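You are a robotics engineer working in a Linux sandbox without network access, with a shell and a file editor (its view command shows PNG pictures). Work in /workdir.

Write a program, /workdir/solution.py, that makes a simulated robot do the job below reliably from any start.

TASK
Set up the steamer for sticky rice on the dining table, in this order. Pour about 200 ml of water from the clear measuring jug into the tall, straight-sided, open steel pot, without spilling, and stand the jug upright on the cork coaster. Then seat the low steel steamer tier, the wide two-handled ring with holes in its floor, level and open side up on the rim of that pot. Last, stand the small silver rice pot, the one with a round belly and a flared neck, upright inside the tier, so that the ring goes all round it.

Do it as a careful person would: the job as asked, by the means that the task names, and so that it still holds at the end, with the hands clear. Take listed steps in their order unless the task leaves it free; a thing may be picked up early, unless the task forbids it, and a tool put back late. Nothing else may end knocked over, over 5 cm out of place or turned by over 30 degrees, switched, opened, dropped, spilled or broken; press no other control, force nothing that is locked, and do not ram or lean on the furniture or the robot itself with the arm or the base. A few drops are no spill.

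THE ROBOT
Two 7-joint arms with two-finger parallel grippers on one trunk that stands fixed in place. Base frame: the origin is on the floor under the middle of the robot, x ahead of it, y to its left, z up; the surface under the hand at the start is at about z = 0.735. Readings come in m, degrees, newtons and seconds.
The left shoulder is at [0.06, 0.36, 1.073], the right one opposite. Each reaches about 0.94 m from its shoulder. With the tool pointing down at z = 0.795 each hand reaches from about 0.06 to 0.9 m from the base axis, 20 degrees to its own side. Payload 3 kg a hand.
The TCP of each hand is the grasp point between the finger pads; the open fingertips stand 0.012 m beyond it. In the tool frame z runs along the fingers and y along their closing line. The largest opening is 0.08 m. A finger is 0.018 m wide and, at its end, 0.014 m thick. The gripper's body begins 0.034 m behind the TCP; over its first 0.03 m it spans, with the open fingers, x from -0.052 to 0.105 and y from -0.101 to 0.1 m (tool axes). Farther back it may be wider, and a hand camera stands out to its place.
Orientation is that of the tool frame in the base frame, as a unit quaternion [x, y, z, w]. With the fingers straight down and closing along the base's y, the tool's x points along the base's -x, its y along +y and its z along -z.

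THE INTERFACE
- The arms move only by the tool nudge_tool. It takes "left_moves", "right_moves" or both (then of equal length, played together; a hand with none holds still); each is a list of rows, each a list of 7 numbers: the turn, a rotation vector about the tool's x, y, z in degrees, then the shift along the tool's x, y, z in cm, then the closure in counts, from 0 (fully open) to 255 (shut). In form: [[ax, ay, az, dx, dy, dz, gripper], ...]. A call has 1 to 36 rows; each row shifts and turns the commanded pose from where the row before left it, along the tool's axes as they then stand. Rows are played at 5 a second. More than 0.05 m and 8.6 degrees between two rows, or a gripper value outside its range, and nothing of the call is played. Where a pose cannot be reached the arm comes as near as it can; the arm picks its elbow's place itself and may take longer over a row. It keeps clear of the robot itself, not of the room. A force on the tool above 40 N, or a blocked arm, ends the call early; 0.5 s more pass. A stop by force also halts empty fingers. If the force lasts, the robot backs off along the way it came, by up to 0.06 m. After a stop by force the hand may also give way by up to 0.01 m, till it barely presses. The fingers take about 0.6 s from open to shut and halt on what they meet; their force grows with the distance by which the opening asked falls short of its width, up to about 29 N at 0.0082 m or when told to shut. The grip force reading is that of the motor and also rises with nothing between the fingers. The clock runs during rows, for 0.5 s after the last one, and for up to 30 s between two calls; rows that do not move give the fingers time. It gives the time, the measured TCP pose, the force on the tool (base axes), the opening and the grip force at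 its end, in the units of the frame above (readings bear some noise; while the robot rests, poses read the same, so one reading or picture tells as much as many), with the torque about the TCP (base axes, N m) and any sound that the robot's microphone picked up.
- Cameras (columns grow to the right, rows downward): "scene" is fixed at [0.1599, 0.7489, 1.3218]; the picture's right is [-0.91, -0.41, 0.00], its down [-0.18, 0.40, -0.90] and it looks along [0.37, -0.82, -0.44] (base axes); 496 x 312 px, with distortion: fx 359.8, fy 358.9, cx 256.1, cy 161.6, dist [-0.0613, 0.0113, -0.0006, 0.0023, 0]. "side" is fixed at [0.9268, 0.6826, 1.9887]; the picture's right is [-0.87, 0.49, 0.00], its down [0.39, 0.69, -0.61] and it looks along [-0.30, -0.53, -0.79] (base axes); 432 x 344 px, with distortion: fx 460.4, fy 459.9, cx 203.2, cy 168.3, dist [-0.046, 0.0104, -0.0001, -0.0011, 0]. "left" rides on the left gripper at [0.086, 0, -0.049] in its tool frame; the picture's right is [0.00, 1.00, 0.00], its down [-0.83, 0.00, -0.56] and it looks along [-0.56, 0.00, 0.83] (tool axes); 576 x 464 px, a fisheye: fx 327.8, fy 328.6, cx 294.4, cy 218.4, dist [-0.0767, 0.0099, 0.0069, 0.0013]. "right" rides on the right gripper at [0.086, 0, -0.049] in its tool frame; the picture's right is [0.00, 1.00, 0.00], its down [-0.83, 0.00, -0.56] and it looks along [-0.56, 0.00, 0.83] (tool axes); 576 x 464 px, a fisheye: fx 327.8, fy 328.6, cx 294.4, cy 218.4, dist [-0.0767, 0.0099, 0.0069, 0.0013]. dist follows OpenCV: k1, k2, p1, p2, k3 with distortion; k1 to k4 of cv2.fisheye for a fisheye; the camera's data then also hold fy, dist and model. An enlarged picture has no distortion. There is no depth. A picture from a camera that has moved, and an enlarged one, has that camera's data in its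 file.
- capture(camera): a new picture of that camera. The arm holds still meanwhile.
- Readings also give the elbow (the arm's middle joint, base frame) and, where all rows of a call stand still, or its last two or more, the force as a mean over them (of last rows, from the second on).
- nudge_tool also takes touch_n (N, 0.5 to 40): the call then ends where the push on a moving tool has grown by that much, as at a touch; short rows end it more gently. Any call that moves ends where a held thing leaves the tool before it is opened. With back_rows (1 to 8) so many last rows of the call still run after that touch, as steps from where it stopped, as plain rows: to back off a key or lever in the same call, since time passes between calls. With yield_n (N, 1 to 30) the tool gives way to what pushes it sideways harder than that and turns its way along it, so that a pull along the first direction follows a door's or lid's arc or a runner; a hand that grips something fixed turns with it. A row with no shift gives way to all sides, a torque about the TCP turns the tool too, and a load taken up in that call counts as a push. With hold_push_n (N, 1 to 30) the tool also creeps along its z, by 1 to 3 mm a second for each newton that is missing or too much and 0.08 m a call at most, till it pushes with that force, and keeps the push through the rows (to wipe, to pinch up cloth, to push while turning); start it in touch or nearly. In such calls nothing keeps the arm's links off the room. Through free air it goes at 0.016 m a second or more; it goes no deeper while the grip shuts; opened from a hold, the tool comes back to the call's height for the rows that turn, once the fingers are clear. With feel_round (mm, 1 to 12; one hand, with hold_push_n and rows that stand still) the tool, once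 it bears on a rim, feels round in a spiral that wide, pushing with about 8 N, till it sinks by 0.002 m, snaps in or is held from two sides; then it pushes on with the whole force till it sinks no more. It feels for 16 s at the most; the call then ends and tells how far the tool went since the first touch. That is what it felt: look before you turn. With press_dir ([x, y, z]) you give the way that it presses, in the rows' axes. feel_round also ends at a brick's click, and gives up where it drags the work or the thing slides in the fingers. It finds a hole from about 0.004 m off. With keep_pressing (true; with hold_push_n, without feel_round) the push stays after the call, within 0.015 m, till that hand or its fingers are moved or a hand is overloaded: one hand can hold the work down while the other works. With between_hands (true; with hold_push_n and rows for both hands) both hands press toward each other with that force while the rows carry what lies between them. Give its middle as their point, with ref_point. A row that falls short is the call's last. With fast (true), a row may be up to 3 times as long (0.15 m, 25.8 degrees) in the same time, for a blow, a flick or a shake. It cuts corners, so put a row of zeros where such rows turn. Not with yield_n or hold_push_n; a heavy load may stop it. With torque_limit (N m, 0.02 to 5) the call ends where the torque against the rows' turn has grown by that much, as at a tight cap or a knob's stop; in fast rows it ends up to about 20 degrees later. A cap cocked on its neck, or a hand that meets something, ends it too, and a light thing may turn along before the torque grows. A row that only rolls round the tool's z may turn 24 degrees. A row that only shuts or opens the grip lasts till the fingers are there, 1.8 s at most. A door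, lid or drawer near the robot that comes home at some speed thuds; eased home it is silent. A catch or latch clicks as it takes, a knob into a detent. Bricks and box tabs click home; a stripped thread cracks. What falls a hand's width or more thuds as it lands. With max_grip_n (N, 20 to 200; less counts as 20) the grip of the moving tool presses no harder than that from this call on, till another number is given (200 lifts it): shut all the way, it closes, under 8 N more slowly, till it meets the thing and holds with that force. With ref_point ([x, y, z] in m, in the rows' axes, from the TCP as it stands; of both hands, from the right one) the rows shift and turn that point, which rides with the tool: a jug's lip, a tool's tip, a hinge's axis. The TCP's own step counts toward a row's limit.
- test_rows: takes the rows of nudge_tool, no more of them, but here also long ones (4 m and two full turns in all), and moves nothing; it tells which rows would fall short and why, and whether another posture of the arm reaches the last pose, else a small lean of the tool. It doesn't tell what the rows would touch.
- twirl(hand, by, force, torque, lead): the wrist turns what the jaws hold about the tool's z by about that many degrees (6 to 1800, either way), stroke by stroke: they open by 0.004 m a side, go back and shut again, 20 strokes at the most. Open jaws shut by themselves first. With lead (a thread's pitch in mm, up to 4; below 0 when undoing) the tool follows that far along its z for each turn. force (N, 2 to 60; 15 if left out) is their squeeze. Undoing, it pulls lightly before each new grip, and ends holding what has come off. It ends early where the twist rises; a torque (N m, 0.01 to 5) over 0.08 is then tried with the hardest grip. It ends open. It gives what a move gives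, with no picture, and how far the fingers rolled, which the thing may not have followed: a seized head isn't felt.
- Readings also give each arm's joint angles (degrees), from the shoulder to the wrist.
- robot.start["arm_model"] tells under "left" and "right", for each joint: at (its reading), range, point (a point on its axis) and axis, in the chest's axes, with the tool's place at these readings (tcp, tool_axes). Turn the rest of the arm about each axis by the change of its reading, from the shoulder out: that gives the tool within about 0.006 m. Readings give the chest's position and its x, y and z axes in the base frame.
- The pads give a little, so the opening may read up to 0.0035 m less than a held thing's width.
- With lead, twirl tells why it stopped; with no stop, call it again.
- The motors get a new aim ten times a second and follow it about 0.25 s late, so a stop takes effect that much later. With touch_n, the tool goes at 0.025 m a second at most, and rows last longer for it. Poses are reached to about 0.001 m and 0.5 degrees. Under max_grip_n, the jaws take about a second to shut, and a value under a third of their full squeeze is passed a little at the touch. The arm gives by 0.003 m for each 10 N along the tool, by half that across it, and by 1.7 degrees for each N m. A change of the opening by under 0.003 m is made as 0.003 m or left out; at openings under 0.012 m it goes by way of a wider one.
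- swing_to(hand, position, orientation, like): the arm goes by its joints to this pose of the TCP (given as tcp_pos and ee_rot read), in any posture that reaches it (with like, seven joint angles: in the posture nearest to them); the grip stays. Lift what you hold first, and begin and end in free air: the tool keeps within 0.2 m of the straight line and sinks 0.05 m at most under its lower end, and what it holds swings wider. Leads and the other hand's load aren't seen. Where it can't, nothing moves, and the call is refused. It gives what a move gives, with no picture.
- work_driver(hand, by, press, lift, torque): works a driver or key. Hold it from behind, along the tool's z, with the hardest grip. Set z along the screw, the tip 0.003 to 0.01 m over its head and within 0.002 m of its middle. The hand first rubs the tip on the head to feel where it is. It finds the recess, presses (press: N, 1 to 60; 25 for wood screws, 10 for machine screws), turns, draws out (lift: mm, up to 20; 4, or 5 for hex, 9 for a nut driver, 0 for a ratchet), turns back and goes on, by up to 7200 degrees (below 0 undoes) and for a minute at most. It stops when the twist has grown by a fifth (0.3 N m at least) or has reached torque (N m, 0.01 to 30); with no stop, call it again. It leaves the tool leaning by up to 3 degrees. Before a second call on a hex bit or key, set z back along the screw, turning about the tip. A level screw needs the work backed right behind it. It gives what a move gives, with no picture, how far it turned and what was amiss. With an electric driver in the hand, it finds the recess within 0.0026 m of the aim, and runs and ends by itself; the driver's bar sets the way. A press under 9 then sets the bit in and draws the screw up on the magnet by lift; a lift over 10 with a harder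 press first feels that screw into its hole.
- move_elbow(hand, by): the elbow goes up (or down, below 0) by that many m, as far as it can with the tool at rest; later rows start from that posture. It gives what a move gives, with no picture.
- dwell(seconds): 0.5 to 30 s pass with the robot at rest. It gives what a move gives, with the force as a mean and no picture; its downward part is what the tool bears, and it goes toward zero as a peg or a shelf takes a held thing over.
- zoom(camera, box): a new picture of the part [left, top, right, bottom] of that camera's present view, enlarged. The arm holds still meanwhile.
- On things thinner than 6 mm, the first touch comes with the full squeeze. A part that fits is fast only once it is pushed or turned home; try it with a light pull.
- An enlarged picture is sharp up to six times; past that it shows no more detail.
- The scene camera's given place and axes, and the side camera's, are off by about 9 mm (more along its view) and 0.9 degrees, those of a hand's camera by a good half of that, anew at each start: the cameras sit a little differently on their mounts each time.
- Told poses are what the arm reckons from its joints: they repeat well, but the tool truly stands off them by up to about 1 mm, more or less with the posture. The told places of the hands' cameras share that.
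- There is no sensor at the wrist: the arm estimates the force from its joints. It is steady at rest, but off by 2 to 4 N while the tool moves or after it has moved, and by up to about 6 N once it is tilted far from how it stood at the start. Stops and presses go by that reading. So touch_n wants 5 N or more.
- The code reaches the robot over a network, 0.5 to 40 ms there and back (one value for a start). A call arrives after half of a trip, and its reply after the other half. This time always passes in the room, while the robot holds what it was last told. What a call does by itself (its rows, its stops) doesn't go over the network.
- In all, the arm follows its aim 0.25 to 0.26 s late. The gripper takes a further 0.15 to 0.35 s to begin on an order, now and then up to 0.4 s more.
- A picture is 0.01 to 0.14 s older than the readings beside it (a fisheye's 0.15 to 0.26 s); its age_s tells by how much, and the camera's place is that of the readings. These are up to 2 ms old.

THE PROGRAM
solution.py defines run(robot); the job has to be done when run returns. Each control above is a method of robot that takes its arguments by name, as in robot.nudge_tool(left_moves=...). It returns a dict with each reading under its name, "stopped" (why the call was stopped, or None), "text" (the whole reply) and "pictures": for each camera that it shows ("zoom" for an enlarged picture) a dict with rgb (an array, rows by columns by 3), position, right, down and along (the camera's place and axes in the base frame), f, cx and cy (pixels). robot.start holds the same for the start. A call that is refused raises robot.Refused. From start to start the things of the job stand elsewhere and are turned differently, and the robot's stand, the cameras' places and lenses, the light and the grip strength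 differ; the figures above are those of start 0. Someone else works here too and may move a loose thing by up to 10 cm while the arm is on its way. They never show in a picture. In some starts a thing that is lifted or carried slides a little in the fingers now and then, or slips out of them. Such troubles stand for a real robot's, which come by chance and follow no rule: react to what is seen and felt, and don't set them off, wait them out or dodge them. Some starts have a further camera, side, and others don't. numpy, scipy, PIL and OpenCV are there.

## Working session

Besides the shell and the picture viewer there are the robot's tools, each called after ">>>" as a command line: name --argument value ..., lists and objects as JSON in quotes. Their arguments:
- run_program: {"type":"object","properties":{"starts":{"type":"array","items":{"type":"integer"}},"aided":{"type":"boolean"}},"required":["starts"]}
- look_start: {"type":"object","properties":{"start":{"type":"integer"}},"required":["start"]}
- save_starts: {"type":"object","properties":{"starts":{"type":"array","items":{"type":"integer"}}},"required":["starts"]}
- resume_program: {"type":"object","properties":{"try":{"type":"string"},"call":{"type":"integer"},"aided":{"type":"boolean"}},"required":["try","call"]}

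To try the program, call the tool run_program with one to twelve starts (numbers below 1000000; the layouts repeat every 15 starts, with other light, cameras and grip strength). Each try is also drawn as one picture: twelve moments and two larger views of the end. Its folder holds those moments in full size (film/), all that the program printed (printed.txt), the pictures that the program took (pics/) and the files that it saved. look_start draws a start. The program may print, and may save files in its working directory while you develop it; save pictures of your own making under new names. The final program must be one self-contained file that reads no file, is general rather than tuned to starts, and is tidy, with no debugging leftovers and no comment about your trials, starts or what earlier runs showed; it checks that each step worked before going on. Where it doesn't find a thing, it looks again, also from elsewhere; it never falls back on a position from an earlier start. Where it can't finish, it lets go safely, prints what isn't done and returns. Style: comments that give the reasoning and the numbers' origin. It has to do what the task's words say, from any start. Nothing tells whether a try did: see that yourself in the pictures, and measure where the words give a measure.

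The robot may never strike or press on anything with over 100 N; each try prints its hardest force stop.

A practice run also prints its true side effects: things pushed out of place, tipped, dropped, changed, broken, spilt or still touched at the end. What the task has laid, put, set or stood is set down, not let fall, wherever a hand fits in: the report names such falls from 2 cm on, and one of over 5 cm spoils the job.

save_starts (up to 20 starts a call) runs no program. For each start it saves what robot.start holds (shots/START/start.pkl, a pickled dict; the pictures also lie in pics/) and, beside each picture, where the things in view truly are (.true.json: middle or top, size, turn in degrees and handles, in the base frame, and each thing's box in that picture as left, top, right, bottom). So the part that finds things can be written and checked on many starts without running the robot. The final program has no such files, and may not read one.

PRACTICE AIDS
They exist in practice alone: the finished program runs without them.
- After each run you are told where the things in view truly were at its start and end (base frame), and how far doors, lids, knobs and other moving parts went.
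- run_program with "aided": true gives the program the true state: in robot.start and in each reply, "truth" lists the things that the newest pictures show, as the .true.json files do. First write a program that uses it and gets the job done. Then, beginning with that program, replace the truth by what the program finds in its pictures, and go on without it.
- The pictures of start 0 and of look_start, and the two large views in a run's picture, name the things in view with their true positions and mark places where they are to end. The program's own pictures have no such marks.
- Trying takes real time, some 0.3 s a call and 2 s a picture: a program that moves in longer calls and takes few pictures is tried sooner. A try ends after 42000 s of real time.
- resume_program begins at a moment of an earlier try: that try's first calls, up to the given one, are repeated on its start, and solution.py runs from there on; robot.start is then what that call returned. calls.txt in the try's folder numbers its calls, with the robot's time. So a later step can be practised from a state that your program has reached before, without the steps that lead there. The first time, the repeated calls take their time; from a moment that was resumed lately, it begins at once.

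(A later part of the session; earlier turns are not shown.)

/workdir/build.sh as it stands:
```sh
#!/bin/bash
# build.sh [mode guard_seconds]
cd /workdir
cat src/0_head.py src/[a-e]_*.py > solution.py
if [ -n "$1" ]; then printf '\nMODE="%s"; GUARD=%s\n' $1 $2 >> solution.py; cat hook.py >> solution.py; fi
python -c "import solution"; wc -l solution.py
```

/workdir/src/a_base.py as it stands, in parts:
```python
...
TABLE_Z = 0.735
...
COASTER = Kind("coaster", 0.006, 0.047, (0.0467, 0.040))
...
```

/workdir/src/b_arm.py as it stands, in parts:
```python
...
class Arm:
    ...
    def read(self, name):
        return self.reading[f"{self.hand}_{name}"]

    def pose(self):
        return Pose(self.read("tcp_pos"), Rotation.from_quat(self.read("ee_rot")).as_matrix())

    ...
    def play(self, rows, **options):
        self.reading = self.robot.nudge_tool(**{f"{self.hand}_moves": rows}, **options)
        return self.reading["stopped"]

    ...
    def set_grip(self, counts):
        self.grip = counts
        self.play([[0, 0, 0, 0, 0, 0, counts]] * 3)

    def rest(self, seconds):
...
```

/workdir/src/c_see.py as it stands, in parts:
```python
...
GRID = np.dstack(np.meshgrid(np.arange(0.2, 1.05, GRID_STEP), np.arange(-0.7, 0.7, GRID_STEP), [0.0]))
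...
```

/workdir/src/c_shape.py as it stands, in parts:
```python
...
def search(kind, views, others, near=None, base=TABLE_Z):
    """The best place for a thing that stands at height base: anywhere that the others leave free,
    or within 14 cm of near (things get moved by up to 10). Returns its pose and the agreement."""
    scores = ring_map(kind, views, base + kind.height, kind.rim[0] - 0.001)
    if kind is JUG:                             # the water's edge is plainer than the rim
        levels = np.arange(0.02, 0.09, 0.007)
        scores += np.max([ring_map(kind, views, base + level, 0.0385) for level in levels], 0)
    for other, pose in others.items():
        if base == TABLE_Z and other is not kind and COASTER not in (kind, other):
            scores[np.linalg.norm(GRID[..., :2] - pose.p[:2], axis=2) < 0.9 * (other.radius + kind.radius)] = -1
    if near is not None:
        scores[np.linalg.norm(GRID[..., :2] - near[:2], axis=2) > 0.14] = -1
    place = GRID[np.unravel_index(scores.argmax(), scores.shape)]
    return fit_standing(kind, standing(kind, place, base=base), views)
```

```bash
cd /workdir && sed -n 40,56p runs/023_start70/timing.txt; sed -n 40,56p runs/023_start70/calls.txt | cut -c1-260; sed -n 60,80p runs/023_start70/log.txt | cut -c1-400; grep -h "water L" runs/0{10,13,23}*/log.txt | cut -c1-100
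```

```text
40 capture camera t=84.9 dt=0.0 real=1.0
41 zoom camera t=84.9 dt=0.0 real=1.1
42 nudge_tool left_moves t=88.0 dt=3.1 real=4.9
43 dwell seconds t=89.0 dt=1.0 real=1.8
44 capture camera t=89.0 dt=0.0 real=1.7
45 zoom camera t=89.0 dt=0.0 real=1.2
46 nudge_tool left_moves t=91.0 dt=2.0 real=82.6
47 nudge_tool left_moves t=92.9 dt=1.9 real=195.8
48 nudge_tool left_moves t=96.6 dt=3.7 real=193.0
49 dwell seconds t=97.6 dt=1.0 real=4.4
50 capture camera t=97.6 dt=0.0 real=2.2
51 zoom camera t=97.6 dt=0.0 real=1.9
52 dwell seconds t=101.3 dt=3.7 real=10.0
53 dwell seconds t=102.3 dt=1.0 real=3.0
54 capture camera t=102.3 dt=0.0 real=2.8
55 zoom camera t=102.3 dt=0.0 real=1.8
56 nudge_tool left_moves t=106.5 dt=4.2 real=10.6
40 84.9 s capture
41 84.9 s zoom
42 88.0 s nudge_tool
43 89.0 s dwell
44 89.0 s capture
45 89.0 s zoom
46 91.0 s nudge_tool
47 92.9 s nudge_tool
48 96.6 s nudge_tool
49 97.6 s dwell
50 97.6 s capture
51 97.6 s zoom
52 101.3 s dwell
53 102.3 s dwell
54 102.3 s capture
55 102.3 s zoom
56 106.5 s nudge_tool
[227 #144 r1115] STOP stopped in row 1 (left hand): the force on the tool passed its limit at 40 N (the readings are from after the stop); the commanded pose is now the measured one {'left_wrist_force': [-0.5, 0.6, 0.7], 'left_opening': 0.0039, 'right_wrist_force': [2.0, 0.4, -0.4], 'right_opening': 0.0417}
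[235 #149 r1141]   held rice pot L41 a0.47 [0.34, 0.56] axis [ -1.1 -13.3] r 45.9 depth 27.9 x -1.8 open 0.0027 err [ 0.9 -0.5  1.4] yaw +0 tilt 0/1.2
[235 #149 r1141] put left 
[241 #153 r1162]   held rice pot L42 a0.38 [0.28, 0.45] axis [ -0.1 -14.1] r 45.3 depth 28.9 x -2.6 open 0.0027 err [-0.9 -0.6  1.6] yaw +0 tilt 1/1.2
[241 #153 r1162]   stand tier L43 0.7394 0.1308 1.003 d1.5 a0.61 [0.61] err [-0.6  0.8  0. ] yaw -1 tilt 0/0.0
[247 #157 r1181]   held rice pot L44 a0.42 [0.41, 0.42] axis [ -0.5 -13.3] r 45.9 depth 27.8 x -2.6 open 0.0027 err [ 0.2 -1.   1.3] yaw +0 tilt 1/0.9
[247 #157 r1181]   stand tier L45 0.7393 0.1309 1.003 d0.1 a0.56 [0.56] err [-0.7  0.9  0. ] yaw -1 tilt 0/0.0
[250 #158 r1189] set_down  left 
[252 #159 r1195] STOP stopped in row 8 (left hand): the force on the tool changed by as much as was asked; the commanded pose now lies on the row's line, as far along as the tool got {'left_wrist_force': [-1.3, -0.5, 3.1], 'left_opening': 0.0027, 'right_wrist_force': [1.0, 0.2, -1.1], 'right_opening': 0.0417}
[252 #159 r1195] release left z 1.0740
[256 #161 r1203] is_seated rice pot left 
[261 #165 r1213]   stand rice pot L46 0.7390 0.1333 1.072 d2.8 a0.48 [0.49, 0.47] err [ 1.   1.3 -0.5] yaw +0 tilt 0/0.0
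[264 #166 r1218] end 249 MB
[104 #56]   water L16 248 ml a0.39 ['248 0.41', '249 0.37']
[136 #72]   water L19 32 ml a0.54 ['47 0.54', '31 0.62']
[102 #55 r228]   water L14 276 ml a0.38 ['286 0.39', '278 0.45']
[100 #55 r212]   water L14 252 ml a0.43 ['252 0.45', '260 0.43']
[99 #55 r216]   water L14 256 ml a0.40 ['255 0.38', '257 0.44']
[100 #55 r224]   water L14 268 ml a0.49 ['269 0.51', '267 0.47']
[97 #55 r217]   water L14 301 ml a0.41 ['301 0.39', '303 0.43']
[102 #55 r276]   water L15 250 ml a0.40 ['267 0.40', '254 0.48']
[107 #55 r241]   water L16 229 ml a0.36 ['229 0.51', '227 0.21']
[100 #55 r251]   water L14 285 ml a0.44 ['288 0.47', '278 0.50']
[105 #55 r250]   water L15 262 ml a0.35 ['262 0.61', '150 0.13']
[102 #55 r664]   water L14 270 ml a0.28 ['272 0.39', '270 0.16']
[101 #55 r268]   water L14 249 ml a0.44 ['261 0.47', '250 0.44']
[98 #55 r245]   water L14 273 ml a0.43 ['273 0.42', '273 0.43']
[100 #55 r241]   water L14 291 ml a0.37 ['304 0.42', '288 0.39']
[100 #55 r249]   water L14 280 ml a0.45 ['282 0.42', '275 0.53']
[102 #55 r705]   water L14 289 ml a0.23 ['287 0.34', '292 0.13']
[100 #55 r437]   water L14 270 ml a0.44 ['270 0.41', '264 0.48']
[101 #55 r275]   water L14 281 ml a0.37 ['289 0.40', '276 0.42']
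[101 #55 r246]   water L14 288 ml a0.44 ['273 0.38', '291 0.54']
[101 #55 r243]   water L14 261 ml a0.46 ['260 0.45', '262 0.46']
```

```bash
cd /workdir && cat ex12.py; for d in runs/023_*; do echo $d; awk '{split($6,a,"="); if (a[2]>60) print}' $d/timing.txt | head -5; done; nproc; free -g
```

```text
import time
NAMES={JUG:'measuring jug',POT:'steamer pot',TIER:'steamer tier',RICE:'sticky rice pot',COASTER:'cork coaster'}
JUG.wall=(0.0408,0.027,1.8)
def run(robot):
    T0=time.time()
    arms={h:Arm(robot,h) for h in HANDS}
    th={t['name']:t for t in robot.start['truth']}
    def truth(kind):
        for cam in ('left','scene','right'):
            got={t['name']:t for t in robot.capture(camera=cam).get('truth') or []}; th.update(got)
            if NAMES[kind] in got: return got[NAMES[kind]]
    def world(): return {k:standing(k,np.array(th[n]['centre'])-(0.022*heading(th[n]['yaw']) if k is JUG else 0),th[n]['yaw']) for k,n in NAMES.items() if n in th}
    for h,a in arms.items(): a.grip=AJAR; a.move(tool_pose([0.42,0.45*SIDE[h],1.2]))
    out=[]; a=arms['left']; kind=JUG
    try:
        for k in range(10):
            if time.time()-T0>1500: break
            t=truth(kind)
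            if not t or t.get('tilt',0)>10 or t['centre'][2]<0.76: out.append('DOWN %s'%(t and t['centre'])); break
            tool=plan_pinches(a,kind,world())[0][1]; c0=t['centre'][2]
            if k==0: a.move(tool.at_height(1.05))
            a.move(tool.moved(0.045*UP))
            if np.linalg.norm(np.subtract(truth(kind)['centre'],t['centre']))>0.01:
                a.move(a.pose().at_height(1.05)); tool=plan_pinches(a,kind,world())[0][1]; a.move(tool.at_height(1.05),tool.moved(0.045*UP))
            off=0.003*(1 if k%4<2 else -1)
            s0=a.go(tool.moved(off*tool.R[:,1]),speed=0.025,touch_n=12)
            t0=time.time(); ts=a.reading['t']
            if k%2==0: s1=a.play([[0,0,0,0,0,0,g] for g in (189,200,211,222,233,244,255,255,255)],max_grip_n=200); how='R'
            else: s1=a.play([[0,0,0,0,0,0,255]]*3,max_grip_n=100); how='M'
            a.grip=SHUT; dt=time.time()-t0; ts=a.reading['t']-ts; gf=a.read('gripper_force'); op=a.read('opening')
            tool=a.pose(); H=0.2; t0=time.time()
            s=a.go(tool.moved(0.02*UP),speed=0.03) or a.go(tool.moved(H*UP),speed=0.08); dl=time.time()-t0
            t=truth(kind); tag='%s%+.0f t%.1f r%.0f/%.0f gf%.0f o%.1f%s: '%(how,off*1000,ts,dt,dl,gf,1000*op,' STOP' if s1 else '')
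            if s or t['centre'][2]<c0+0.1: out.append(tag+'LOST@%.0f'%(1000*(a.pose().p[2]-tool.p[2]))); break
            else:
                out.append(tag+'%.0f/%d%s'%(1000*(c0+a.pose().p[2]-tool.p[2]-t['centre'][2]),t.get('tilt',0),'!' if s0 else ''))
                slid=c0+a.pose().p[2]-tool.p[2]-t['centre'][2]
                a.go(tool.moved((0.01+slid)*UP),speed=0.1); a.go(tool.moved((slid-0.005)*UP),speed=0.012,touch_n=8)
            a.set_grip(AJAR); a.move(a.pose().moved(0.06*UP),speed=0.08)
    except Failure as e: print(e)
    print(*out,sep='\n')
runs/023_start36
runs/023_start55
46 nudge_tool left_moves t=91.0 dt=1.8 real=101.4
47 nudge_tool left_moves t=92.9 dt=1.9 real=185.1
48 nudge_tool left_moves t=96.6 dt=3.7 real=148.1
runs/023_start56
runs/023_start58
runs/023_start68
runs/023_start69
runs/023_start70
46 nudge_tool left_moves t=91.0 dt=2.0 real=82.6
47 nudge_tool left_moves t=92.9 dt=1.9 real=195.8
48 nudge_tool left_moves t=96.6 dt=3.7 real=193.0
runs/023_start72
46 nudge_tool left_moves t=89.0 dt=1.9 real=91.9
47 nudge_tool left_moves t=91.0 dt=2.0 real=126.4
runs/023_start75
runs/023_start76
runs/023_start78
48 nudge_tool left_moves t=92.5 dt=2.3 real=160.0
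49 nudge_tool left_moves t=94.1 dt=1.6 real=300.6
50 nudge_tool left_moves t=96.4 dt=2.3 real=61.1
75 nudge_tool left_moves t=142.7 dt=9.8 real=61.6
79 nudge_tool left_moves t=155.1 dt=11.3 real=64.5
runs/023_start79
2
               total        used        free      shared  buff/cache   available
Mem:               3           0           3           0           0           3
Swap:              0           0           0
```

```bash
cd /workdir && for d in runs/026_*; do echo "== $d"; grep -E "^(M|DOWN)" $d/printed.txt; done | cut -c1-100; ls runs | sed 's/_.*//' | uniq -c
```

```text
== runs/026_start1
M+3 t1.7 r4/14 gf37 o5.5: 0/0
== runs/026_start32
M+3 t1.7 r4/13 gf23 o5.0: 1/0
M-3 t1.5 r29/19 gf23 o4.6: -1/0
M+3 t1.5 r33/15 gf23 o4.0: 0/0
== runs/026_start33
M+3 t1.7 r4/16 gf22 o5.0: 0/1
M-3 t1.7 r75/36 gf22 o4.5: 16/1
M+3 t1.7 r3/119 gf22 o2.9: LOST@143
== runs/026_start34
M+3 t1.5 r22/188 gf35 o5.7: 16/2
M-3 t1.5 r107/117 gf36 o4.0: 0/1
M+3 t1.5 r12/15 gf36 o3.0: 0/0
M-3 t1.7 r9/14 gf36 o3.0: 0/0
M+3 t1.5 r12/15 gf36 o3.0: 0/0
== runs/026_start36
M+3 t1.5 r24/14 gf22 o5.4: 0/0
M-3 t1.6 r71/130 gf22 o4.0: 1/0
M+3 t1.5 r47/25 gf22 o4.0: 1/1
M-3 t1.5 r22/45 gf22 o4.3: 1/0
M+3 t1.7 r21/42 gf22 o4.7: LOST@126
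== runs/026_start38
M+3 t1.7 r3/15 gf36 o5.9: 0/1
M-3 t1.5 r3/12 gf36 o5.6: 1/1
M+3 t1.7 r76/183 gf36 o4.0: LOST@78
== runs/026_start48
M+3 t1.5 r12/32 gf23 o4.3: 1/1
M-3 t1.7 r31/12 gf22 o4.3: 0/0
M+3 t1.5 r24/13 gf21 o3.6: 0/1
M-3 t1.6 r10/12 gf22 o2.9: 0/0
M+3 t1.6 r12/14 gf22 o2.9: 0/0
== runs/026_start49
M+3 t1.5 r32/124 gf21 o5.8: LOST@85
== runs/026_start50
M+3 t1.5 r25/33 gf21 o5.5: 14/0
M-3 t1.7 r108/48 gf21 o5.1: -0/0
M+3 t1.8 r9/12 gf21 o5.1: -1/0
M-3 t1.8 r22/21 gf22 o4.2: 0/0
M+3 t1.5 r9/13 gf21 o5.1: 0/0
== runs/026_start58
M+3 t1.5 r3/13 gf25 o2.9: 0/0
M-3 t1.5 r28/12 gf25 o2.9: -0/0
M+3 t1.7 r4/12 gf25 o2.9: 0/0
M-3 t1.7 r39/12 gf25 o2.9: 0/0
M+3 t1.7 r4/12 gf25 o2.9: -0/0
== runs/026_start70
M+3 t1.7 r66/15 gf36 o5.1: 0/0
M-3 t1.7 r51/11 gf36 o2.7: -1/0
M+3 t1.7 r90/14 gf36 o2.7: -0/0
M-3 t1.5 r18/13 gf36 o2.7: -0/0
M+3 t1.5 r18/13 gf36 o2.7: 0/0
== runs/026_start78
M+3 t1.7 r26/12 gf20 o4.8: 0/0
M-3 t1.6 r22/12 gf20 o5.2: 2/1
      1 002
      1 003
      1 004
      5 005
      1 006
      2 007
      3 008
      7 009
      1 010
      7 011
      1 012
      8 013
     12 014
      1 015
      1 016
      1 017
     12 018
      1 019
      1 020
     12 021
     12 022
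     12 023
      1 024
      1 025
     12 026
```

```bash
cd /workdir && grep -l "take jug" runs/*/log.txt | wc -l; grep -h "STOP" runs/*/log.txt | sed 's/.*STOP//' | cut -c1-110 | sed 's/row [0-9]*//' | sort | uniq -c | sort -rn | head; grep -E "STOP.*(left the|leav|no longer|slip)" runs/*/log.txt | cut -c1-200; grep -E "slid to|no longer" runs/*/log.txt | cut -c1-160
```

```text
52
     69  stopped in  (left hand): the force on the tool changed by as much as was asked; the commanded pose now l
     16  stopped in  (right hand): the force on the tool changed by as much as was asked; the commanded pose now
     16  stopped in  (left hand): the force on the tool changed by as much as was asked; the commanded pose now 
      7  stopped in  (right hand): the force on the tool changed by as much as was asked; the commanded pose now 
      6  stopped in  (right hand): the held thing left the tool; the commanded pose is now the measured one {'lef
      3  stopped in  (left hand): the held thing left the tool; the commanded pose is now the measured one {'left
      1  stopped in  (left hand): the held thing left the tool; the commanded pose is now the measured one {'lef
      1  stopped in  (left hand): the force on the tool passed its limit at 40 N (the readings are from after the
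runs/011_start1/log.txt:[161 #95 r381] STOP stopped in row 9 (right hand): the held thing left the tool; the commanded pose is now the measured one {'left_wrist_force': [1.2, -1.2, 1.3], 'left_opening
runs/014_start32/log.txt:[157 #95 r350] STOP stopped in row 6 (right hand): the held thing left the tool; the commanded pose is now the measured one {'left_wrist_force': [-3.2, 1.8, 0.7], 'left_openin
runs/014_start32/log.txt:[186 #118 r399] STOP stopped in row 4 (right hand): the held thing left the tool; the commanded pose is now the measured one {'left_wrist_force': [-2.6, 0.5, 0.0], 'left_openi
runs/014_start33/log.txt:[204 #134 r463] STOP stopped in row 6 (left hand): the held thing left the tool; the commanded pose is now the measured one {'left_wrist_force': [-2.1, 1.2, -1.1], 'left_openi
runs/014_start36/log.txt:[210 #134 r424] STOP stopped in row 7 (left hand): the held thing left the tool; the commanded pose is now the measured one {'left_wrist_force': [0.0, -2.1, -0.9], 'left_openi
runs/022_start58/log.txt:[91 #48 r223] STOP stopped in row 6 (left hand): the held thing left the tool; the commanded pose is now the measured one {'left_wrist_force': [-0.6, 1.3, -1.7], 'left_opening
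runs/022_start58/log.txt:[203 #134 r570] STOP stopped in row 7 (right hand): the held thing left the tool; the commanded pose is now the measured one {'left_wrist_force': [0.9, -0.5, -0.6], 'left_open
runs/022_start58/log.txt:[233 #157 r664] STOP stopped in row 7 (right hand): the held thing left the tool; the commanded pose is now the measured one {'left_wrist_force': [0.1, 0.7, 0.1], 'left_openin
runs/022_start58/log.txt:[262 #180 r749] STOP stopped in row 7 (right hand): the held thing left the tool; the commanded pose is now the measured one {'left_wrist_force': [1.3, 0.5, -1.0], 'left_openi
runs/023_start78/log.txt:[92 #48 r396] STOP stopped in row 11 (left hand): the held thing left the tool; the commanded pose is now the measured one {'left_wrist_force': [0.0, -0.9, 0.5], 'left_opening
```

```bash
cd /workdir && for d in runs/026_*; do echo "== $d"; grep -E "^(R|M|DOWN)" $d/printed.txt | awk '{printf "%s %s %s | ", $1,$4,$NF}'; echo; done | cut -c1-220; cat ex11.py | sed -n 1,60p; for d in runs/024_* runs/025_*; do echo $d; cat $d/printed.txt | head -20; done
```

```text
== runs/026_start1
R+3 gf6 1/3 | M+3 gf37 0/0 | R-3 gf37 LOST@111 | 
== runs/026_start32
R+3 gf5 3/5 | M+3 gf23 1/0 | R-3 gf4 1/1 | M-3 gf23 -1/0 | R+3 gf4 0/1 | M+3 gf23 0/0 | R-3 gf3 LOST@77 | 
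== runs/026_start33
R+3 gf4 6/8 | M+3 gf22 0/1 | R-3 gf4 3/7 | M-3 gf22 16/1 | R+3 gf4 2/2 | M+3 gf22 LOST@143 | 
== runs/026_start34
R+3 gf36 -0/1 | M+3 gf35 16/2 | R-3 gf7 1/0 | M-3 gf36 0/1 | R+3 gf36 0/1 | M+3 gf36 0/0 | R-3 gf36 0/0 | M-3 gf36 0/0 | R+3 gf36 0/0 | M+3 gf36 0/0 | 
== runs/026_start36
R+3 gf6 1/1 | M+3 gf22 0/0 | R-3 gf22 -0/0 | M-3 gf22 1/0 | R+3 gf5 1/1 | M+3 gf22 1/1 | R-3 gf5 6/6 | M-3 gf22 1/0 | R+3 gf5 2/2 | M+3 gf22 LOST@126 | 
== runs/026_start38
R+3 gf36 0/0 | M+3 gf36 0/1 | R-3 gf35 0/0 | M-3 gf36 1/1 | R+3 gf36 1/0 | M+3 gf36 LOST@78 | 
== runs/026_start48
R+3 gf3 3/7 | M+3 gf23 1/1 | R-3 gf4 2/1 | M-3 gf22 0/0 | R+3 gf3 6/1 | M+3 gf21 0/1 | R-3 gf22 -1/0 | M-3 gf22 0/0 | R+3 gf22 0/1 | M+3 gf22 0/0 | 
== runs/026_start49
R+3 gf21 1/0 | M+3 gf21 LOST@85 | 
== runs/026_start50
R+3 gf3 13/11 | M+3 gf21 14/0 | R-3 gf4 0/1 | M-3 gf21 -0/0 | R+3 gf3 7/8 | M+3 gf21 -1/0 | R-3 gf21 -0/0 | M-3 gf22 0/0 | R+3 gf3 9/9 | M+3 gf21 0/0 | 
== runs/026_start58
R+3 gf25 19/0 | M+3 gf25 0/0 | R-3 gf25 1/0 | M-3 gf25 -0/0 | R+3 gf25 0/0 | M+3 gf25 0/0 | R-3 gf25 0/0 | M-3 gf25 0/0 | R+3 gf25 22/1 | M+3 gf25 -0/0 | 
== runs/026_start70
R+3 gf36 -0/0 | M+3 gf36 0/0 | R-3 gf36 0/1 | M-3 gf36 -1/0 | R+3 gf36 -0/0 | M+3 gf36 -0/0 | R-3 gf36 0/0 | M-3 gf36 -0/0 | R+3 gf36 -0/0 | M+3 gf36 0/0 | 
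== runs/026_start78
R+3 gf4 3/7 | M+3 gf20 0/0 | R-3 gf3 1/1 | M-3 gf20 2/1 | R+3 gf4 LOST@68 | 
import time
def run(robot):
    a=Arm(robot,'left'); a.grip=SHUT; z0=a.pose().p[2]
    def show(tag):
        r=robot.capture(camera='right'); t=[t for t in r.get('truth') or [] if 'jug' in t['name']]; r=a.reading
        print(tag,'t %.1f dz %.1f open %.4f gf %.1f F'%(r['t'],1000*(a.pose().p[2]-z0),r['left_opening'],r['left_gripper_force']),r['left_wrist_force'],[(q['centre'],q['tilt'],q['yaw'],q['foot_top_z']) for q in t],flush=True)
    show('shut'); print(a.pose().p, azimuth(a.pose().R[:,1]))
    tool=a.pose(); t0=time.time()
    s=a.go(tool.moved(0.02*UP),speed=0.03); show('2cm %s %.0f'%(s,time.time()-t0)); robot.capture(camera='left')
    for h in (0.05,0.08,0.11,0.14,0.17,0.2):
        t0=time.time(); s=a.go(tool.moved(h*UP),speed=0.08); show('%.2f %s %.0f'%(h,s,time.time()-t0))
        if s: break
runs/024_start78
Traceback (most recent call last):
  File "solution.py", line 743, in run
    show('shut'); print(a.pose().p, azimuth(a.pose().R[:,1]))
    ~~~~^^^^^^^^
  File "solution.py", line 742, in show
    print(tag,'t %.1f dz %.1f open %.4f gf %.1f F'%(r['t'],1000*(a.pose().p[2]-z0),r['left_opening'],r['left_gripper_force']),r['left_wrist_force'],[(q['centre'],q['tilt'],q['yaw'],q['foot_top_z']) for q in t],flush=True)
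                                                    ~^^^^^
KeyError: 't'
runs/025_start78
shut t 88.2 dz 0.0 open 0.0052 gf 19.6 F [1.9, -2.4, 1.8] [([0.454, -0.034, 0.79], 0, -19.0, [0.735, 0.846])]
[ 0.4733 -0.0111  0.8328] 25.004988702525754
2cm None 4 t 90.2 dz 20.2 open 0.0052 gf 20.1 F [0.7, 1.2, -4.1] [([0.454, -0.034, 0.81], 1, -19.0, [0.754, 0.866])]
0.05 None 3 t 91.8 dz 49.5 open 0.0052 gf 20.4 F [0.5, -0.6, -6.8] [([0.454, -0.033, 0.84], 0, -19.0, [0.784, 0.895])]
0.08 None 3 t 93.3 dz 80.2 open 0.0052 gf 20.1 F [0.2, 0.4, -5.2] [([0.454, -0.034, 0.87], 0, -19.0, [0.815, 0.926])]
0.11 None 3 t 94.9 dz 110.0 open 0.0052 gf 20.0 F [-0.6, -0.3, -4.3] [([0.454, -0.034, 0.9], 1, -19.0, [0.844, 0.956])]
0.14 None 3 t 96.5 dz 140.2 open 0.0052 gf 20.8 F [1.2, 1.0, -5.2] [([0.454, -0.034, 0.93], 1, -19.0, [0.874, 0.986])]
0.17 None 3 t 98.0 dz 169.8 open 0.0052 gf 20.1 F [0.1, 0.0, -6.4] [([0.454, -0.034, 0.96], 0, -19.0, [0.904, 1.015])]
0.20 None 3 t 99.6 dz 200.6 open 0.0052 gf 19.8 F [0.2, 1.5, -6.4] [([0.454, -0.034, 0.991], 0, -19.0, [0.935, 1.046])]
```

```bash
cd /workdir && ls runs/010* runs/013*[0-9] -d; cat runs/010*/printed.txt | tail -30 | cut -c1-200; tail -40 runs/010*/timing.txt 2>/dev/null; tail -12 runs/013_*/timing.txt | head -70
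```

```text
runs/010_start0
runs/013_start11
runs/013_start12
runs/013_start13
runs/013_start2
runs/013_start3
runs/013_start4
runs/013_start6
runs/013_start7
Starting the step anew: the pot is not where it was.
Starting the step anew: the pot is not where it was.
Starting the step anew: the pot is not where it was.
Starting the step anew: the pot is not where it was.
Starting the step anew: the pot is not where it was.
Stopped: the pot is not where it was. Not done: seat the tier on the pot; stand the rice pot in the tier.tail: option used in invalid context -- 1
```

```bash
cd /workdir && ls runs/010_start0 runs/013_start2; for d in runs/013_*; do echo $d; tail -n 4 $d/timing.txt; grep -E "water|tip|end|poured" $d/log.txt | cut -c1-120; cat $d/printed.txt; echo; done; ls -la --time-style=full-iso runs/010_start0 | head; cat runs/010_start0/log.txt | cut -c1-150 | sed -n 1,200p | grep -vE "stand|held"
```

```text
runs/010_start0:
calls.txt
film.png
log.txt
printed.txt
solution.py

runs/013_start2:
calls.txt
film.png
log.pkl
log.txt
printed.txt
solution.py
timing.txt
runs/013_start11
63 dwell seconds t=116.6 dt=1.6 real=303.2
64 nudge_tool left_moves t=118.7 dt=2.1 real=373.8
65 dwell seconds t=121.3 dt=2.6 real=368.5
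66 nudge_tool left_moves t=123.2 dt=1.9 real=287.5
[102 #55 r228]   water L14 276 ml a0.38 ['286 0.39', '278 0.45']
[102 #55 r228] tip 276 76 left 
[123 #66 r2119] end 286 MB
dev abort: real time guard

runs/013_start12
64 nudge_tool left_moves t=118.0 dt=2.1 real=359.8
65 dwell seconds t=120.5 dt=2.5 real=371.5
66 nudge_tool left_moves t=122.5 dt=2.0 real=288.6
67 nudge_tool left_moves t=128.4 dt=5.9 real=768.1
[100 #55 r212]   water L14 252 ml a0.43 ['252 0.45', '260 0.43']
[100 #55 r212] tip 252 52 left 
[128 #67 r2824] end 287 MB
dev abort: real time guard

runs/013_start13
63 dwell seconds t=114.0 dt=1.5 real=276.4
64 nudge_tool left_moves t=116.3 dt=2.3 real=366.1
65 dwell seconds t=118.8 dt=2.5 real=360.5
66 nudge_tool left_moves t=121.5 dt=2.7 real=393.3
[99 #55 r216]   water L14 256 ml a0.40 ['255 0.38', '257 0.44']
[99 #55 r216] tip 256 56 left 
[122 #66 r2312] end 282 MB
dev abort: real time guard

runs/013_start2
63 dwell seconds t=114.3 dt=1.5 real=295.8
64 nudge_tool left_moves t=116.4 dt=2.1 real=371.7
65 dwell seconds t=119.0 dt=2.6 real=371.4
66 nudge_tool left_moves t=120.9 dt=1.9 real=291.9
[100 #55 r224]   water L14 268 ml a0.49 ['269 0.51', '267 0.47']
[100 #55 r224] tip 268 68 left 
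[121 #66 r2104] end 286 MB
dev abort: real time guard

runs/013_start3
63 dwell seconds t=112.5 dt=1.5 real=308.0
64 nudge_tool left_moves t=114.6 dt=2.1 real=371.8
65 dwell seconds t=117.1 dt=2.5 real=360.3
66 nudge_tool left_moves t=119.0 dt=1.9 real=281.0
[97 #55 r217]   water L14 301 ml a0.41 ['301 0.39', '303 0.43']
[97 #55 r217] tip 301 101 left 
[119 #66 r2170] end 282 MB
dev abort: real time guard

runs/013_start4
63 dwell seconds t=118.0 dt=1.6 real=298.4
64 nudge_tool left_moves t=120.1 dt=2.1 real=368.2
65 dwell seconds t=122.6 dt=2.5 real=369.0
66 nudge_tool left_moves t=124.5 dt=1.9 real=288.6
[102 #55 r276]   water L15 250 ml a0.40 ['267 0.40', '254 0.48']
[102 #55 r276] tip 250 50 left 
[124 #66 r2190] end 317 MB
dev abort: real time guard

runs/013_start6
64 dwell seconds t=128.0 dt=1.6 real=281.8
65 nudge_tool left_moves t=130.1 dt=2.1 real=350.8
66 dwell seconds t=132.6 dt=2.5 real=371.0
67 nudge_tool left_moves t=134.5 dt=1.9 real=284.9
[107 #55 r241]   water L16 229 ml a0.36 ['229 0.51', '227 0.21']
[107 #55 r241] tip 229 29 left 
[134 #67 r2219] end 317 MB
dev abort: real time guard

runs/013_start7
63 dwell seconds t=115.2 dt=1.6 real=326.0
64 nudge_tool left_moves t=117.3 dt=2.1 real=406.7
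65 dwell seconds t=119.8 dt=2.5 real=396.9
66 nudge_tool left_moves t=121.8 dt=2.0 real=305.1
[100 #55 r251]   water L14 285 ml a0.44 ['288 0.47', '278 0.50']
[100 #55 r251] tip 285 85 left 
[122 #66 r2261] end 288 MB
dev abort: real time guard

total 1880
drwxr-xr-x   2 agent agent    4096 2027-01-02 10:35:49.071083979 +0000 .
drwxr-xr-x 119 agent agent    4096 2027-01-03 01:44:52.729384540 +0000 ..
-rw-r--r--   1 agent agent    5576 1970-01-01 00:00:00.000000000 +0000 calls.txt
-rw-r--r--   1 agent agent 1829618 1970-01-01 00:00:00.000000000 +0000 film.png
-rw-r--r--   1 agent agent   13460 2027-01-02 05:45:44.661055678 +0000 log.txt
-rw-r--r--   1 agent agent     371 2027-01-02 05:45:44.661055678 +0000 printed.txt
-rw-r--r--   1 agent agent   54260 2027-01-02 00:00:24.292816268 +0000 solution.py
[51 #28]   handles pot 92 err [-0.3  0.5  0. ] yaw +2 tilt 0/0.0
[51 #28]   handles tier 158 err [-0.   0.2 -0. ] yaw +0 tilt 0/0.0
[51 #28]   handles jug 90 err [-0.3  2.1 -0. ] yaw +0 tilt 0/0.0
[70 #31] take jug left 
[76 #37]   handles jug 90 err [ 1.2  2.  -0. ] yaw +0 tilt 0/0.0
[104 #56]   water L16 248 ml a0.39 ['248 0.41', '249 0.37']
[104 #56] tip 248 48 left 
[136 #72]   water L19 32 ml a0.54 ['47 0.54', '31 0.62']
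[136 #72] put left 
[150 #81] set_down  left 
[152 #82] STOP stopped in row 8 (left hand): the force on the tool changed by as much as was asked; the commanded pose now lies on the row's line, as 
[152 #82] release left z 0.8508
[156 #84] is_seated jug left 
[163 #89]   handles jug 34 err [-0.8  2.4 -0. ] yaw -2 tilt 0/0.0
[171 #93] take tier right 
[177 #99]   handles tier 160 err [ 2.4 -1.8 -0. ] yaw +2 tilt 0/0.0
[198 #114] put right 
[205 #118] FAIL in put the pot is not where it was
[205 #118] recover right 
[216 #120] set_down  right 
[218 #121] STOP stopped in row 8 (right hand): the force on the tool changed by as much as was asked; the commanded pose now lies on the row's line, a
[219 #122] STOP stopped in row 4 (right hand): the force on the tool changed by as much as was asked; the commanded pose now lies on the row's line, a
[220 #123] STOP stopped in row 4 (right hand): the force on the tool changed by as much as was asked; the commanded pose now lies on the row's line, a
[220 #123] release right z 0.8193
[236 #134]   handles pot 90 err [ 1.3 -0.3  0. ] yaw -0 tilt 0/0.0
[236 #134] take tier right 
[242 #140]   handles tier 150 err [ 2.1 -1.5 -0. ] yaw +0 tilt 0/0.0
[263 #155] put right 
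[270 #159] FAIL in put the pot is not where it was
[270 #159] recover right 
[282 #161] set_down  right 
[284 #162] STOP stopped in row 9 (right hand): the force on the tool changed by as much as was asked; the commanded pose now lies on the row's line, a
[284 #162] release right z 0.8172
[300 #173]   handles pot 90 err [ 1.1 -0.4  0. ] yaw -0 tilt 0/0.0
[300 #173] take tier right 
[305 #179]   handles tier 148 err [ 1.7 -2.4 -0. ] yaw +3 tilt 0/0.0
[328 #194] put right 
[335 #198] FAIL in put the pot is not where it was
[335 #198] recover right 
[346 #200] set_down  right 
[349 #201] STOP stopped in row 12 (right hand): the force on the tool changed by as much as was asked; the commanded pose now lies on the row's line, 
[349 #201] release right z 0.8126
[365 #212]   handles pot 90 err [ 1.2 -0.2  0. ] yaw -0 tilt 0/0.0
[365 #212] take tier right 
[370 #218]   handles tier 148 err [ 2.1 -1.2 -0. ] yaw +3 tilt 0/0.0
[393 #233] put right 
[400 #237] FAIL in put the pot is not where it was
[400 #237] recover right 
[411 #239] set_down  right 
[414 #240] STOP stopped in row 9 (right hand): the force on the tool changed by as much as was asked; the commanded pose now lies on the row's line, a
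[414 #240] release right z 0.8161
[430 #251]   handles pot 90 err [ 1.4 -0.5  0. ] yaw -0 tilt 0/0.0
[430 #251] take tier right 
[435 #257]   handles tier 142 err [ 2.6 -2.2 -0. ] yaw +2 tilt 0/0.0
[457 #272] put right 
[464 #276] FAIL in put the pot is not where it was
[464 #276] recover right 
[476 #278] set_down  right 
[478 #279] STOP stopped in row 12 (right hand): the force on the tool changed by as much as was asked; the commanded pose now lies on the row's line, 
[478 #279] release right z 0.8119
[487 #282] end
```

```bash
cd /workdir && cp -r src src_bak_026 && python - <<'EOF'
import re
p='src/c_shape.py'; s=open(p).read()
old="""        if base == TABLE_Z and other is not kind and COASTER not in (kind, other):
            scores[np.linalg.norm(GRID[..., :2] - pose.p[:2], axis=2) < 0.9 * (other.radius + kind.radius)] = -1
"""
new="""        if base < TABLE_Z + 0.01 and other is not kind and COASTER not in (kind, other):
            scores[np.linalg.norm(GRID[..., :2] - pose.p[:2], axis=2) < 0.9 * (other.radius + kind.radius)] = -1
"""
assert old in s; open(p,'w').write(s.replace(old,new))
p='src/b_arm.py'; s=open(p).read()
old="""        self.grip = counts
        self.play([[0, 0, 0, 0, 0, 0, counts]] * 3)
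"""
new="""        \"\"\"A limit over the jaws' own strength takes nothing from the grip, but they shut more slowly.\"\"\"
        self.grip = counts
        self.play([[0, 0, 0, 0, 0, 0, counts]] * 3, max_grip_n=100)
"""
assert old in s; open(p,'w').write(s.replace(old,new))
EOF
./build.sh dry 5000; awk 'length>115' src/*.py
```

```text
1211 solution.py
```

>>> run_program --starts '[80,81,82,83,84,85,86,87,88,89,90,91]' --aided true

```text
start 80: the program ran to its end; ended at 268 s after 172 calls; force stops 0; side effects: none; picture: runs/027_start80/film.png
truly, at the start (base frame, m): measuring jug middle [0.418, -0.07, 0.79], turned -134.0 degrees; steamer pot middle [0.74, 0.08, 0.83], turned 90.0 degrees; cork coaster middle [0.46, 0.09, 0.738], turned 90.0 degrees; steamer tier middle [0.431, -0.404, 0.774], turned 99.0 degrees; sticky rice pot middle [0.509, 0.247, 0.806], turned 108.0 degrees
truly, at the end (base frame, m): measuring jug middle [0.438, 0.087, 0.796], turned -167.0 degrees; steamer pot middle [0.74, 0.08, 0.83], turned 90.0 degrees; cork coaster middle [0.46, 0.09, 0.738], turned 90.0 degrees; steamer tier middle [0.742, 0.08, 0.964], turned -161.0 degrees; sticky rice pot middle [0.74, 0.082, 1.001], turned 112.0 degrees
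Starting the step anew: the rice pot has been moved.
Done but for the amount: about 0 of the jug's 301 ml were poured.

start 81: the program ran to its end; ended at 252 s after 154 calls; force stops 0; side effects: none; picture: runs/027_start81/film.png
truly, at the start (base frame, m): measuring jug middle [0.449, -0.047, 0.79], turned 143.0 degrees; steamer pot middle [0.74, 0.08, 0.83], turned 90.0 degrees; cork coaster middle [0.46, 0.09, 0.738], turned 90.0 degrees; steamer tier middle [0.441, -0.335, 0.774], turned -107.0 degrees; sticky rice pot middle [0.599, 0.339, 0.806], turned 68.0 degrees
truly, at the end (base frame, m): measuring jug middle [0.439, 0.1, 0.796], turned 161.0 degrees; steamer pot middle [0.74, 0.08, 0.83], turned 90.0 degrees; cork coaster middle [0.46, 0.09, 0.738], turned 90.0 degrees; steamer tier middle [0.739, 0.08, 0.964], turned -66.0 degrees; sticky rice pot middle [0.738, 0.08, 1.001], turned 66.0 degrees
Done but for the amount: about 0 of the jug's 276 ml were poured.

start 82: the program ran to its end; ended at 253 s after 157 calls; force stops 0; side effects: none; picture: runs/027_start82/film.png
truly, at the start (base frame, m): measuring jug middle [0.55, -0.01, 0.79], turned 90.0 degrees; steamer pot middle [0.79, 0.08, 0.83], turned 90.0 degrees; cork coaster middle [0.51, 0.09, 0.738], turned 90.0 degrees; steamer tier middle [0.454, -0.379, 0.774], turned 86.0 degrees; sticky rice pot middle [0.541, 0.228, 0.806], turned -14.0 degrees
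truly, at the end (base frame, m): measuring jug middle [0.53, 0.091, 0.796], turned -2.0 degrees; steamer pot middle [0.79, 0.08, 0.83], turned 90.0 degrees; cork coaster middle [0.51, 0.09, 0.738], turned 90.0 degrees; steamer tier middle [0.787, 0.083, 0.964], turned 143.0 degrees; sticky rice pot middle [0.787, 0.084, 1.001], turned -19.0 degrees
Done but for the amount: about 0 of the jug's 237 ml were poured.

start 83: the program ran to its end; ended at 249 s after 154 calls; force stops 0; side effects: none; picture: runs/027_start83/film.png
truly, at the start (base frame, m): measuring jug middle [0.5, 0.04, 0.79], turned 90.0 degrees; steamer pot middle [0.74, 0.13, 0.83], turned 90.0 degrees; cork coaster middle [0.483, 0.173, 0.738], turned 180.0 degrees; steamer tier middle [0.56, -0.22, 0.774], turned 90.0 degrees; sticky rice pot middle [0.521, 0.319, 0.806], turned -71.0 degrees
truly, at the end (base frame, m): measuring jug middle [0.501, 0.18, 0.796], turned 13.0 degrees; steamer pot middle [0.74, 0.13, 0.83], turned 90.0 degrees; cork coaster middle [0.483, 0.173, 0.738], turned 180.0 degrees; steamer tier middle [0.74, 0.13, 0.964], turned 78.0 degrees; sticky rice pot middle [0.741, 0.131, 1.001], turned -71.0 degrees
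Done but for the amount: about 0 of the jug's 270 ml were poured.

start 84: the program ran to its end; ended at 252 s after 160 calls; force stops 0; side effects: none; picture: runs/027_start84/film.png
truly, at the start (base frame, m): measuring jug middle [0.55, 0.04, 0.79], turned 90.0 degrees; steamer pot middle [0.79, 0.13, 0.83], turned 90.0 degrees; cork coaster middle [0.51, 0.14, 0.738], turned 90.0 degrees; steamer tier middle [0.605, -0.203, 0.774], turned -164.0 degrees; sticky rice pot middle [0.53, 0.275, 0.806], turned 93.0 degrees
truly, at the end (base frame, m): measuring jug middle [0.525, 0.153, 0.796], turned 45.0 degrees; steamer pot middle [0.79, 0.13, 0.83], turned 90.0 degrees; cork coaster middle [0.51, 0.14, 0.738], turned 90.0 degrees; steamer tier middle [0.788, 0.129, 0.964], turned -169.0 degrees; sticky rice pot middle [0.788, 0.129, 1.001], turned 92.0 degrees
Done but for the amount: about 0 of the jug's 285 ml were poured.

start 85: the program ran to its end; ended at 247 s after 154 calls; force stops 0; side effects: none; picture: runs/027_start85/film.png
truly, at the start (base frame, m): measuring jug middle [0.521, 0.075, 0.79], turned -68.0 degrees; steamer pot middle [0.74, 0.13, 0.83], turned 90.0 degrees; cork coaster middle [0.392, -0.012, 0.738], turned -98.0 degrees; steamer tier middle [0.426, -0.234, 0.774], turned -3.0 degrees; sticky rice pot middle [0.535, 0.291, 0.806], turned 7.0 degrees; plastic box lid middle [0.725, -0.625, 0.988], turned 130.0 degrees
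truly, at the end (base frame, m): measuring jug middle [0.409, -0.021, 0.796], turned -30.0 degrees; steamer pot middle [0.74, 0.13, 0.83], turned 90.0 degrees; cork coaster middle [0.392, -0.012, 0.738], turned -98.0 degrees; steamer tier middle [0.738, 0.134, 0.964], turned 36.0 degrees; sticky rice pot middle [0.739, 0.134, 1.001], turned 13.0 degrees
Done but for the amount: about 0 of the jug's 264 ml were poured.

start 86: the program ran to its end; ended at 268 s after 172 calls; force stops 0; side effects: none; picture: runs/027_start86/film.png
truly, at the start (base frame, m): measuring jug middle [0.55, 0.04, 0.79], turned 90.0 degrees; steamer pot middle [0.79, 0.13, 0.83], turned 90.0 degrees; cork coaster middle [0.51, 0.14, 0.738], turned 90.0 degrees; steamer tier middle [0.527, -0.206, 0.774], turned 162.0 degrees; sticky rice pot middle [0.684, 0.385, 0.806], turned 167.0 degrees
truly, at the end (base frame, m): measuring jug middle [0.522, 0.153, 0.796], turned 57.0 degrees; steamer pot middle [0.79, 0.13, 0.83], turned 90.0 degrees; cork coaster middle [0.51, 0.14, 0.738], turned 90.0 degrees; steamer tier middle [0.79, 0.129, 0.964], turned 170.0 degrees; sticky rice pot middle [0.791, 0.129, 1.001], turned 177.0 degrees
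Starting the step anew: the rice pot has been moved.
Done but for the amount: about 0 of the jug's 278 ml were poured.

start 87: the program ran to its end; ended at 246 s after 157 calls; force stops 0; side effects: none; picture: runs/027_start87/film.png
truly, at the start (base frame, m): measuring jug middle [0.399, -0.018, 0.79], turned 84.0 degrees; steamer pot middle [0.74, 0.13, 0.83], turned 90.0 degrees; cork coaster middle [0.46, 0.14, 0.738], turned 90.0 degrees; steamer tier middle [0.434, -0.343, 0.774], turned -177.0 degrees; sticky rice pot middle [0.54, 0.26, 0.806], turned 90.0 degrees
truly, at the end (base frame, m): measuring jug middle [0.448, 0.126, 0.796], turned -130.0 degrees; steamer pot middle [0.74, 0.13, 0.83], turned 90.0 degrees; cork coaster middle [0.46, 0.14, 0.738], turned 90.0 degrees; steamer tier middle [0.738, 0.133, 0.964], turned -109.0 degrees; sticky rice pot middle [0.738, 0.133, 1.001], turned 91.0 degrees
Done but for the amount: about 0 of the jug's 278 ml were poured.

start 88: the program ran to its end; ended at 268 s after 169 calls; force stops 0; side effects: none; picture: runs/027_start88/film.png
truly, at the start (base frame, m): measuring jug middle [0.46, 0.005, 0.79], turned 10.0 degrees; steamer pot middle [0.69, 0.13, 0.83], turned 90.0 degrees; cork coaster middle [0.41, 0.14, 0.738], turned 90.0 degrees; steamer tier middle [0.553, -0.23, 0.774], turned 90.0 degrees; sticky rice pot middle [0.481, 0.33, 0.806], turned 80.0 degrees
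truly, at the end (base frame, m): measuring jug middle [0.419, 0.16, 0.796], turned 64.0 degrees; steamer pot middle [0.69, 0.13, 0.83], turned 90.0 degrees; cork coaster middle [0.41, 0.14, 0.738], turned 90.0 degrees; steamer tier middle [0.689, 0.129, 0.964], turned 78.0 degrees; sticky rice pot middle [0.688, 0.13, 1.001], turned 96.0 degrees
Starting the step anew: the rice pot has been moved.
Done but for the amount: about 0 of the jug's 278 ml were poured.

start 89: the program ran to its end; ended at 242 s after 154 calls; force stops 0; side effects: none; picture: runs/027_start89/film.png
truly, at the start (base frame, m): measuring jug middle [0.417, 0.017, 0.79], turned -172.0 degrees; steamer pot middle [0.74, 0.13, 0.83], turned 90.0 degrees; cork coaster middle [0.46, 0.14, 0.738], turned 90.0 degrees; steamer tier middle [0.537, -0.205, 0.774], turned 11.0 degrees; sticky rice pot middle [0.54, 0.26, 0.806], turned 90.0 degrees
truly, at the end (base frame, m): measuring jug middle [0.437, 0.141, 0.796], turned -179.0 degrees; steamer pot middle [0.74, 0.13, 0.83], turned 90.0 degrees; cork coaster middle [0.46, 0.14, 0.738], turned 90.0 degrees; steamer tier middle [0.738, 0.133, 0.964], turned 40.0 degrees; sticky rice pot middle [0.738, 0.134, 1.001], turned 90.0 degrees
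Done but for the amount: about 0 of the jug's 293 ml were poured.

start 90: the program ran to its end; ended at 245 s after 151 calls; force stops 0; side effects: none; picture: runs/027_start90/film.png
truly, at the start (base frame, m): measuring jug middle [0.5, 0.04, 0.79], turned 90.0 degrees; steamer pot middle [0.74, 0.13, 0.83], turned 90.0 degrees; cork coaster middle [0.46, 0.14, 0.738], turned 90.0 degrees; steamer tier middle [0.522, -0.221, 0.774], turned -22.0 degrees; sticky rice pot middle [0.521, 0.311, 0.806], turned -76.0 degrees
truly, at the end (base frame, m): measuring jug middle [0.475, 0.152, 0.796], turned 32.0 degrees; steamer pot middle [0.74, 0.13, 0.83], turned 90.0 degrees; cork coaster middle [0.46, 0.14, 0.738], turned 90.0 degrees; steamer tier middle [0.739, 0.13, 0.964], turned -32.0 degrees; sticky rice pot middle [0.738, 0.129, 1.001], turned -78.0 degrees
Done but for the amount: about 0 of the jug's 237 ml were poured.

start 91: the program ran to its end; ended at 236 s after 151 calls; force stops 0; side effects: none; picture: runs/027_start91/film.png
truly, at the start (base frame, m): measuring jug middle [0.527, 0.082, 0.79], turned 95.0 degrees; steamer pot middle [0.74, 0.13, 0.83], turned 90.0 degrees; cork coaster middle [0.395, 0.114, 0.738], turned -3.0 degrees; steamer tier middle [0.516, -0.241, 0.774], turned 8.0 degrees; sticky rice pot middle [0.504, 0.284, 0.806], turned -112.0 degrees
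truly, at the end (base frame, m): measuring jug middle [0.405, 0.131, 0.796], turned 65.0 degrees; steamer pot middle [0.74, 0.13, 0.83], turned 90.0 degrees; cork coaster middle [0.395, 0.114, 0.738], turned -3.0 degrees; steamer tier middle [0.74, 0.129, 0.964], turned 35.0 degrees; sticky rice pot middle [0.74, 0.131, 1.001], turned -115.0 degrees
Done but for the amount: about 0 of the jug's 235 ml were poured.
```

```bash
cd /workdir && for d in runs/027_*; do echo "$d $(awk '{split($6,a,"="); if (a[2]>40) printf "%s:%d ",$1,a[2]}' $d/timing.txt) | $(grep -E 'water L' $d/log.txt | sed 's/.*water//') | $(grep held $d/log.txt | sed 's/.*depth \([-0-9.]*\).*open \([0-9.]*\).*/\1/' | tr '\n' ' ')"; done; grep -h STOP runs/027_*/log.txt | cut -d' ' -f4-20 | sed 's/row [0-9]*//' | sort | uniq -c
```

```text
runs/027_start80  |  L14 301 ml a0.37 ['301 0.40', '300 0.34'] | 11.9 12.4 11.7 12.6 26.2 26.7 26.4 27.9 27.8 27.9 
runs/027_start81  |  L15 276 ml a0.23 ['276 0.36', '21 0.11'] | 12.1 12.4 10.8 14.2 27.4 27.0 26.7 27.7 27.7 27.4 
runs/027_start82  |  L14 237 ml a0.41 ['252 0.44', '239 0.45'] | 12.2 12.3 13.1 13.7 28.1 20.9 20.0 27.4 28.0 27.7 
runs/027_start83  |  L14 270 ml a0.42 ['273 0.50', '263 0.47'] | 13.0 13.2 10.1 13.0 26.3 26.7 27.3 28.3 28.2 28.0 
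runs/027_start84  |  L14 285 ml a0.41 ['282 0.41', '292 0.47'] | 10.0 10.0 10.5 9.6 25.9 24.3 23.3 26.4 25.7 26.6 
runs/027_start85 46:60 47:57  |  L14 264 ml a0.26 ['263 0.39', '260 0.13'] | 12.8 12.6 13.9 14.1 26.5 22.8 21.8 28.2 27.9 27.9 
runs/027_start86  |  L14 278 ml a0.40 ['287 0.41', '278 0.47'] | 12.1 12.1 12.0 8.4 27.2 27.5 27.5 20.3 20.6 20.3 
runs/027_start87 46:57 47:72  |  L14 278 ml a0.43 ['278 0.43', '276 0.43'] | 11.2 11.3 11.2 11.3 29.0 20.7 22.1 28.5 28.2 28.0 
runs/027_start88 46:59  |  L14 278 ml a0.39 ['279 0.49', '257 0.41'] | 13.4 13.5 12.4 11.7 26.5 25.3 25.1 26.6 29.2 29.1 
runs/027_start89  |  L14 293 ml a0.32 ['291 0.41', '298 0.29'] | 10.3 10.4 13.0 13.7 23.2 22.6 22.4 27.8 27.3 27.6 
runs/027_start90  |  L14 237 ml a0.41 ['249 0.48', '239 0.43'] | 11.9 11.5 11.6 11.4 26.1 25.3 24.7 28.0 27.8 27.5 
runs/027_start91  |  L14 235 ml a0.44 ['235 0.37', '236 0.51'] | 13.1 13.0 12.1 12.4 26.7 26.5 26.6 27.5 27.8 27.8 
     24 STOP stopped in  (left hand): the force on the tool changed by as much as
      6 STOP stopped in  (right hand): the force on the tool changed by as much as
```

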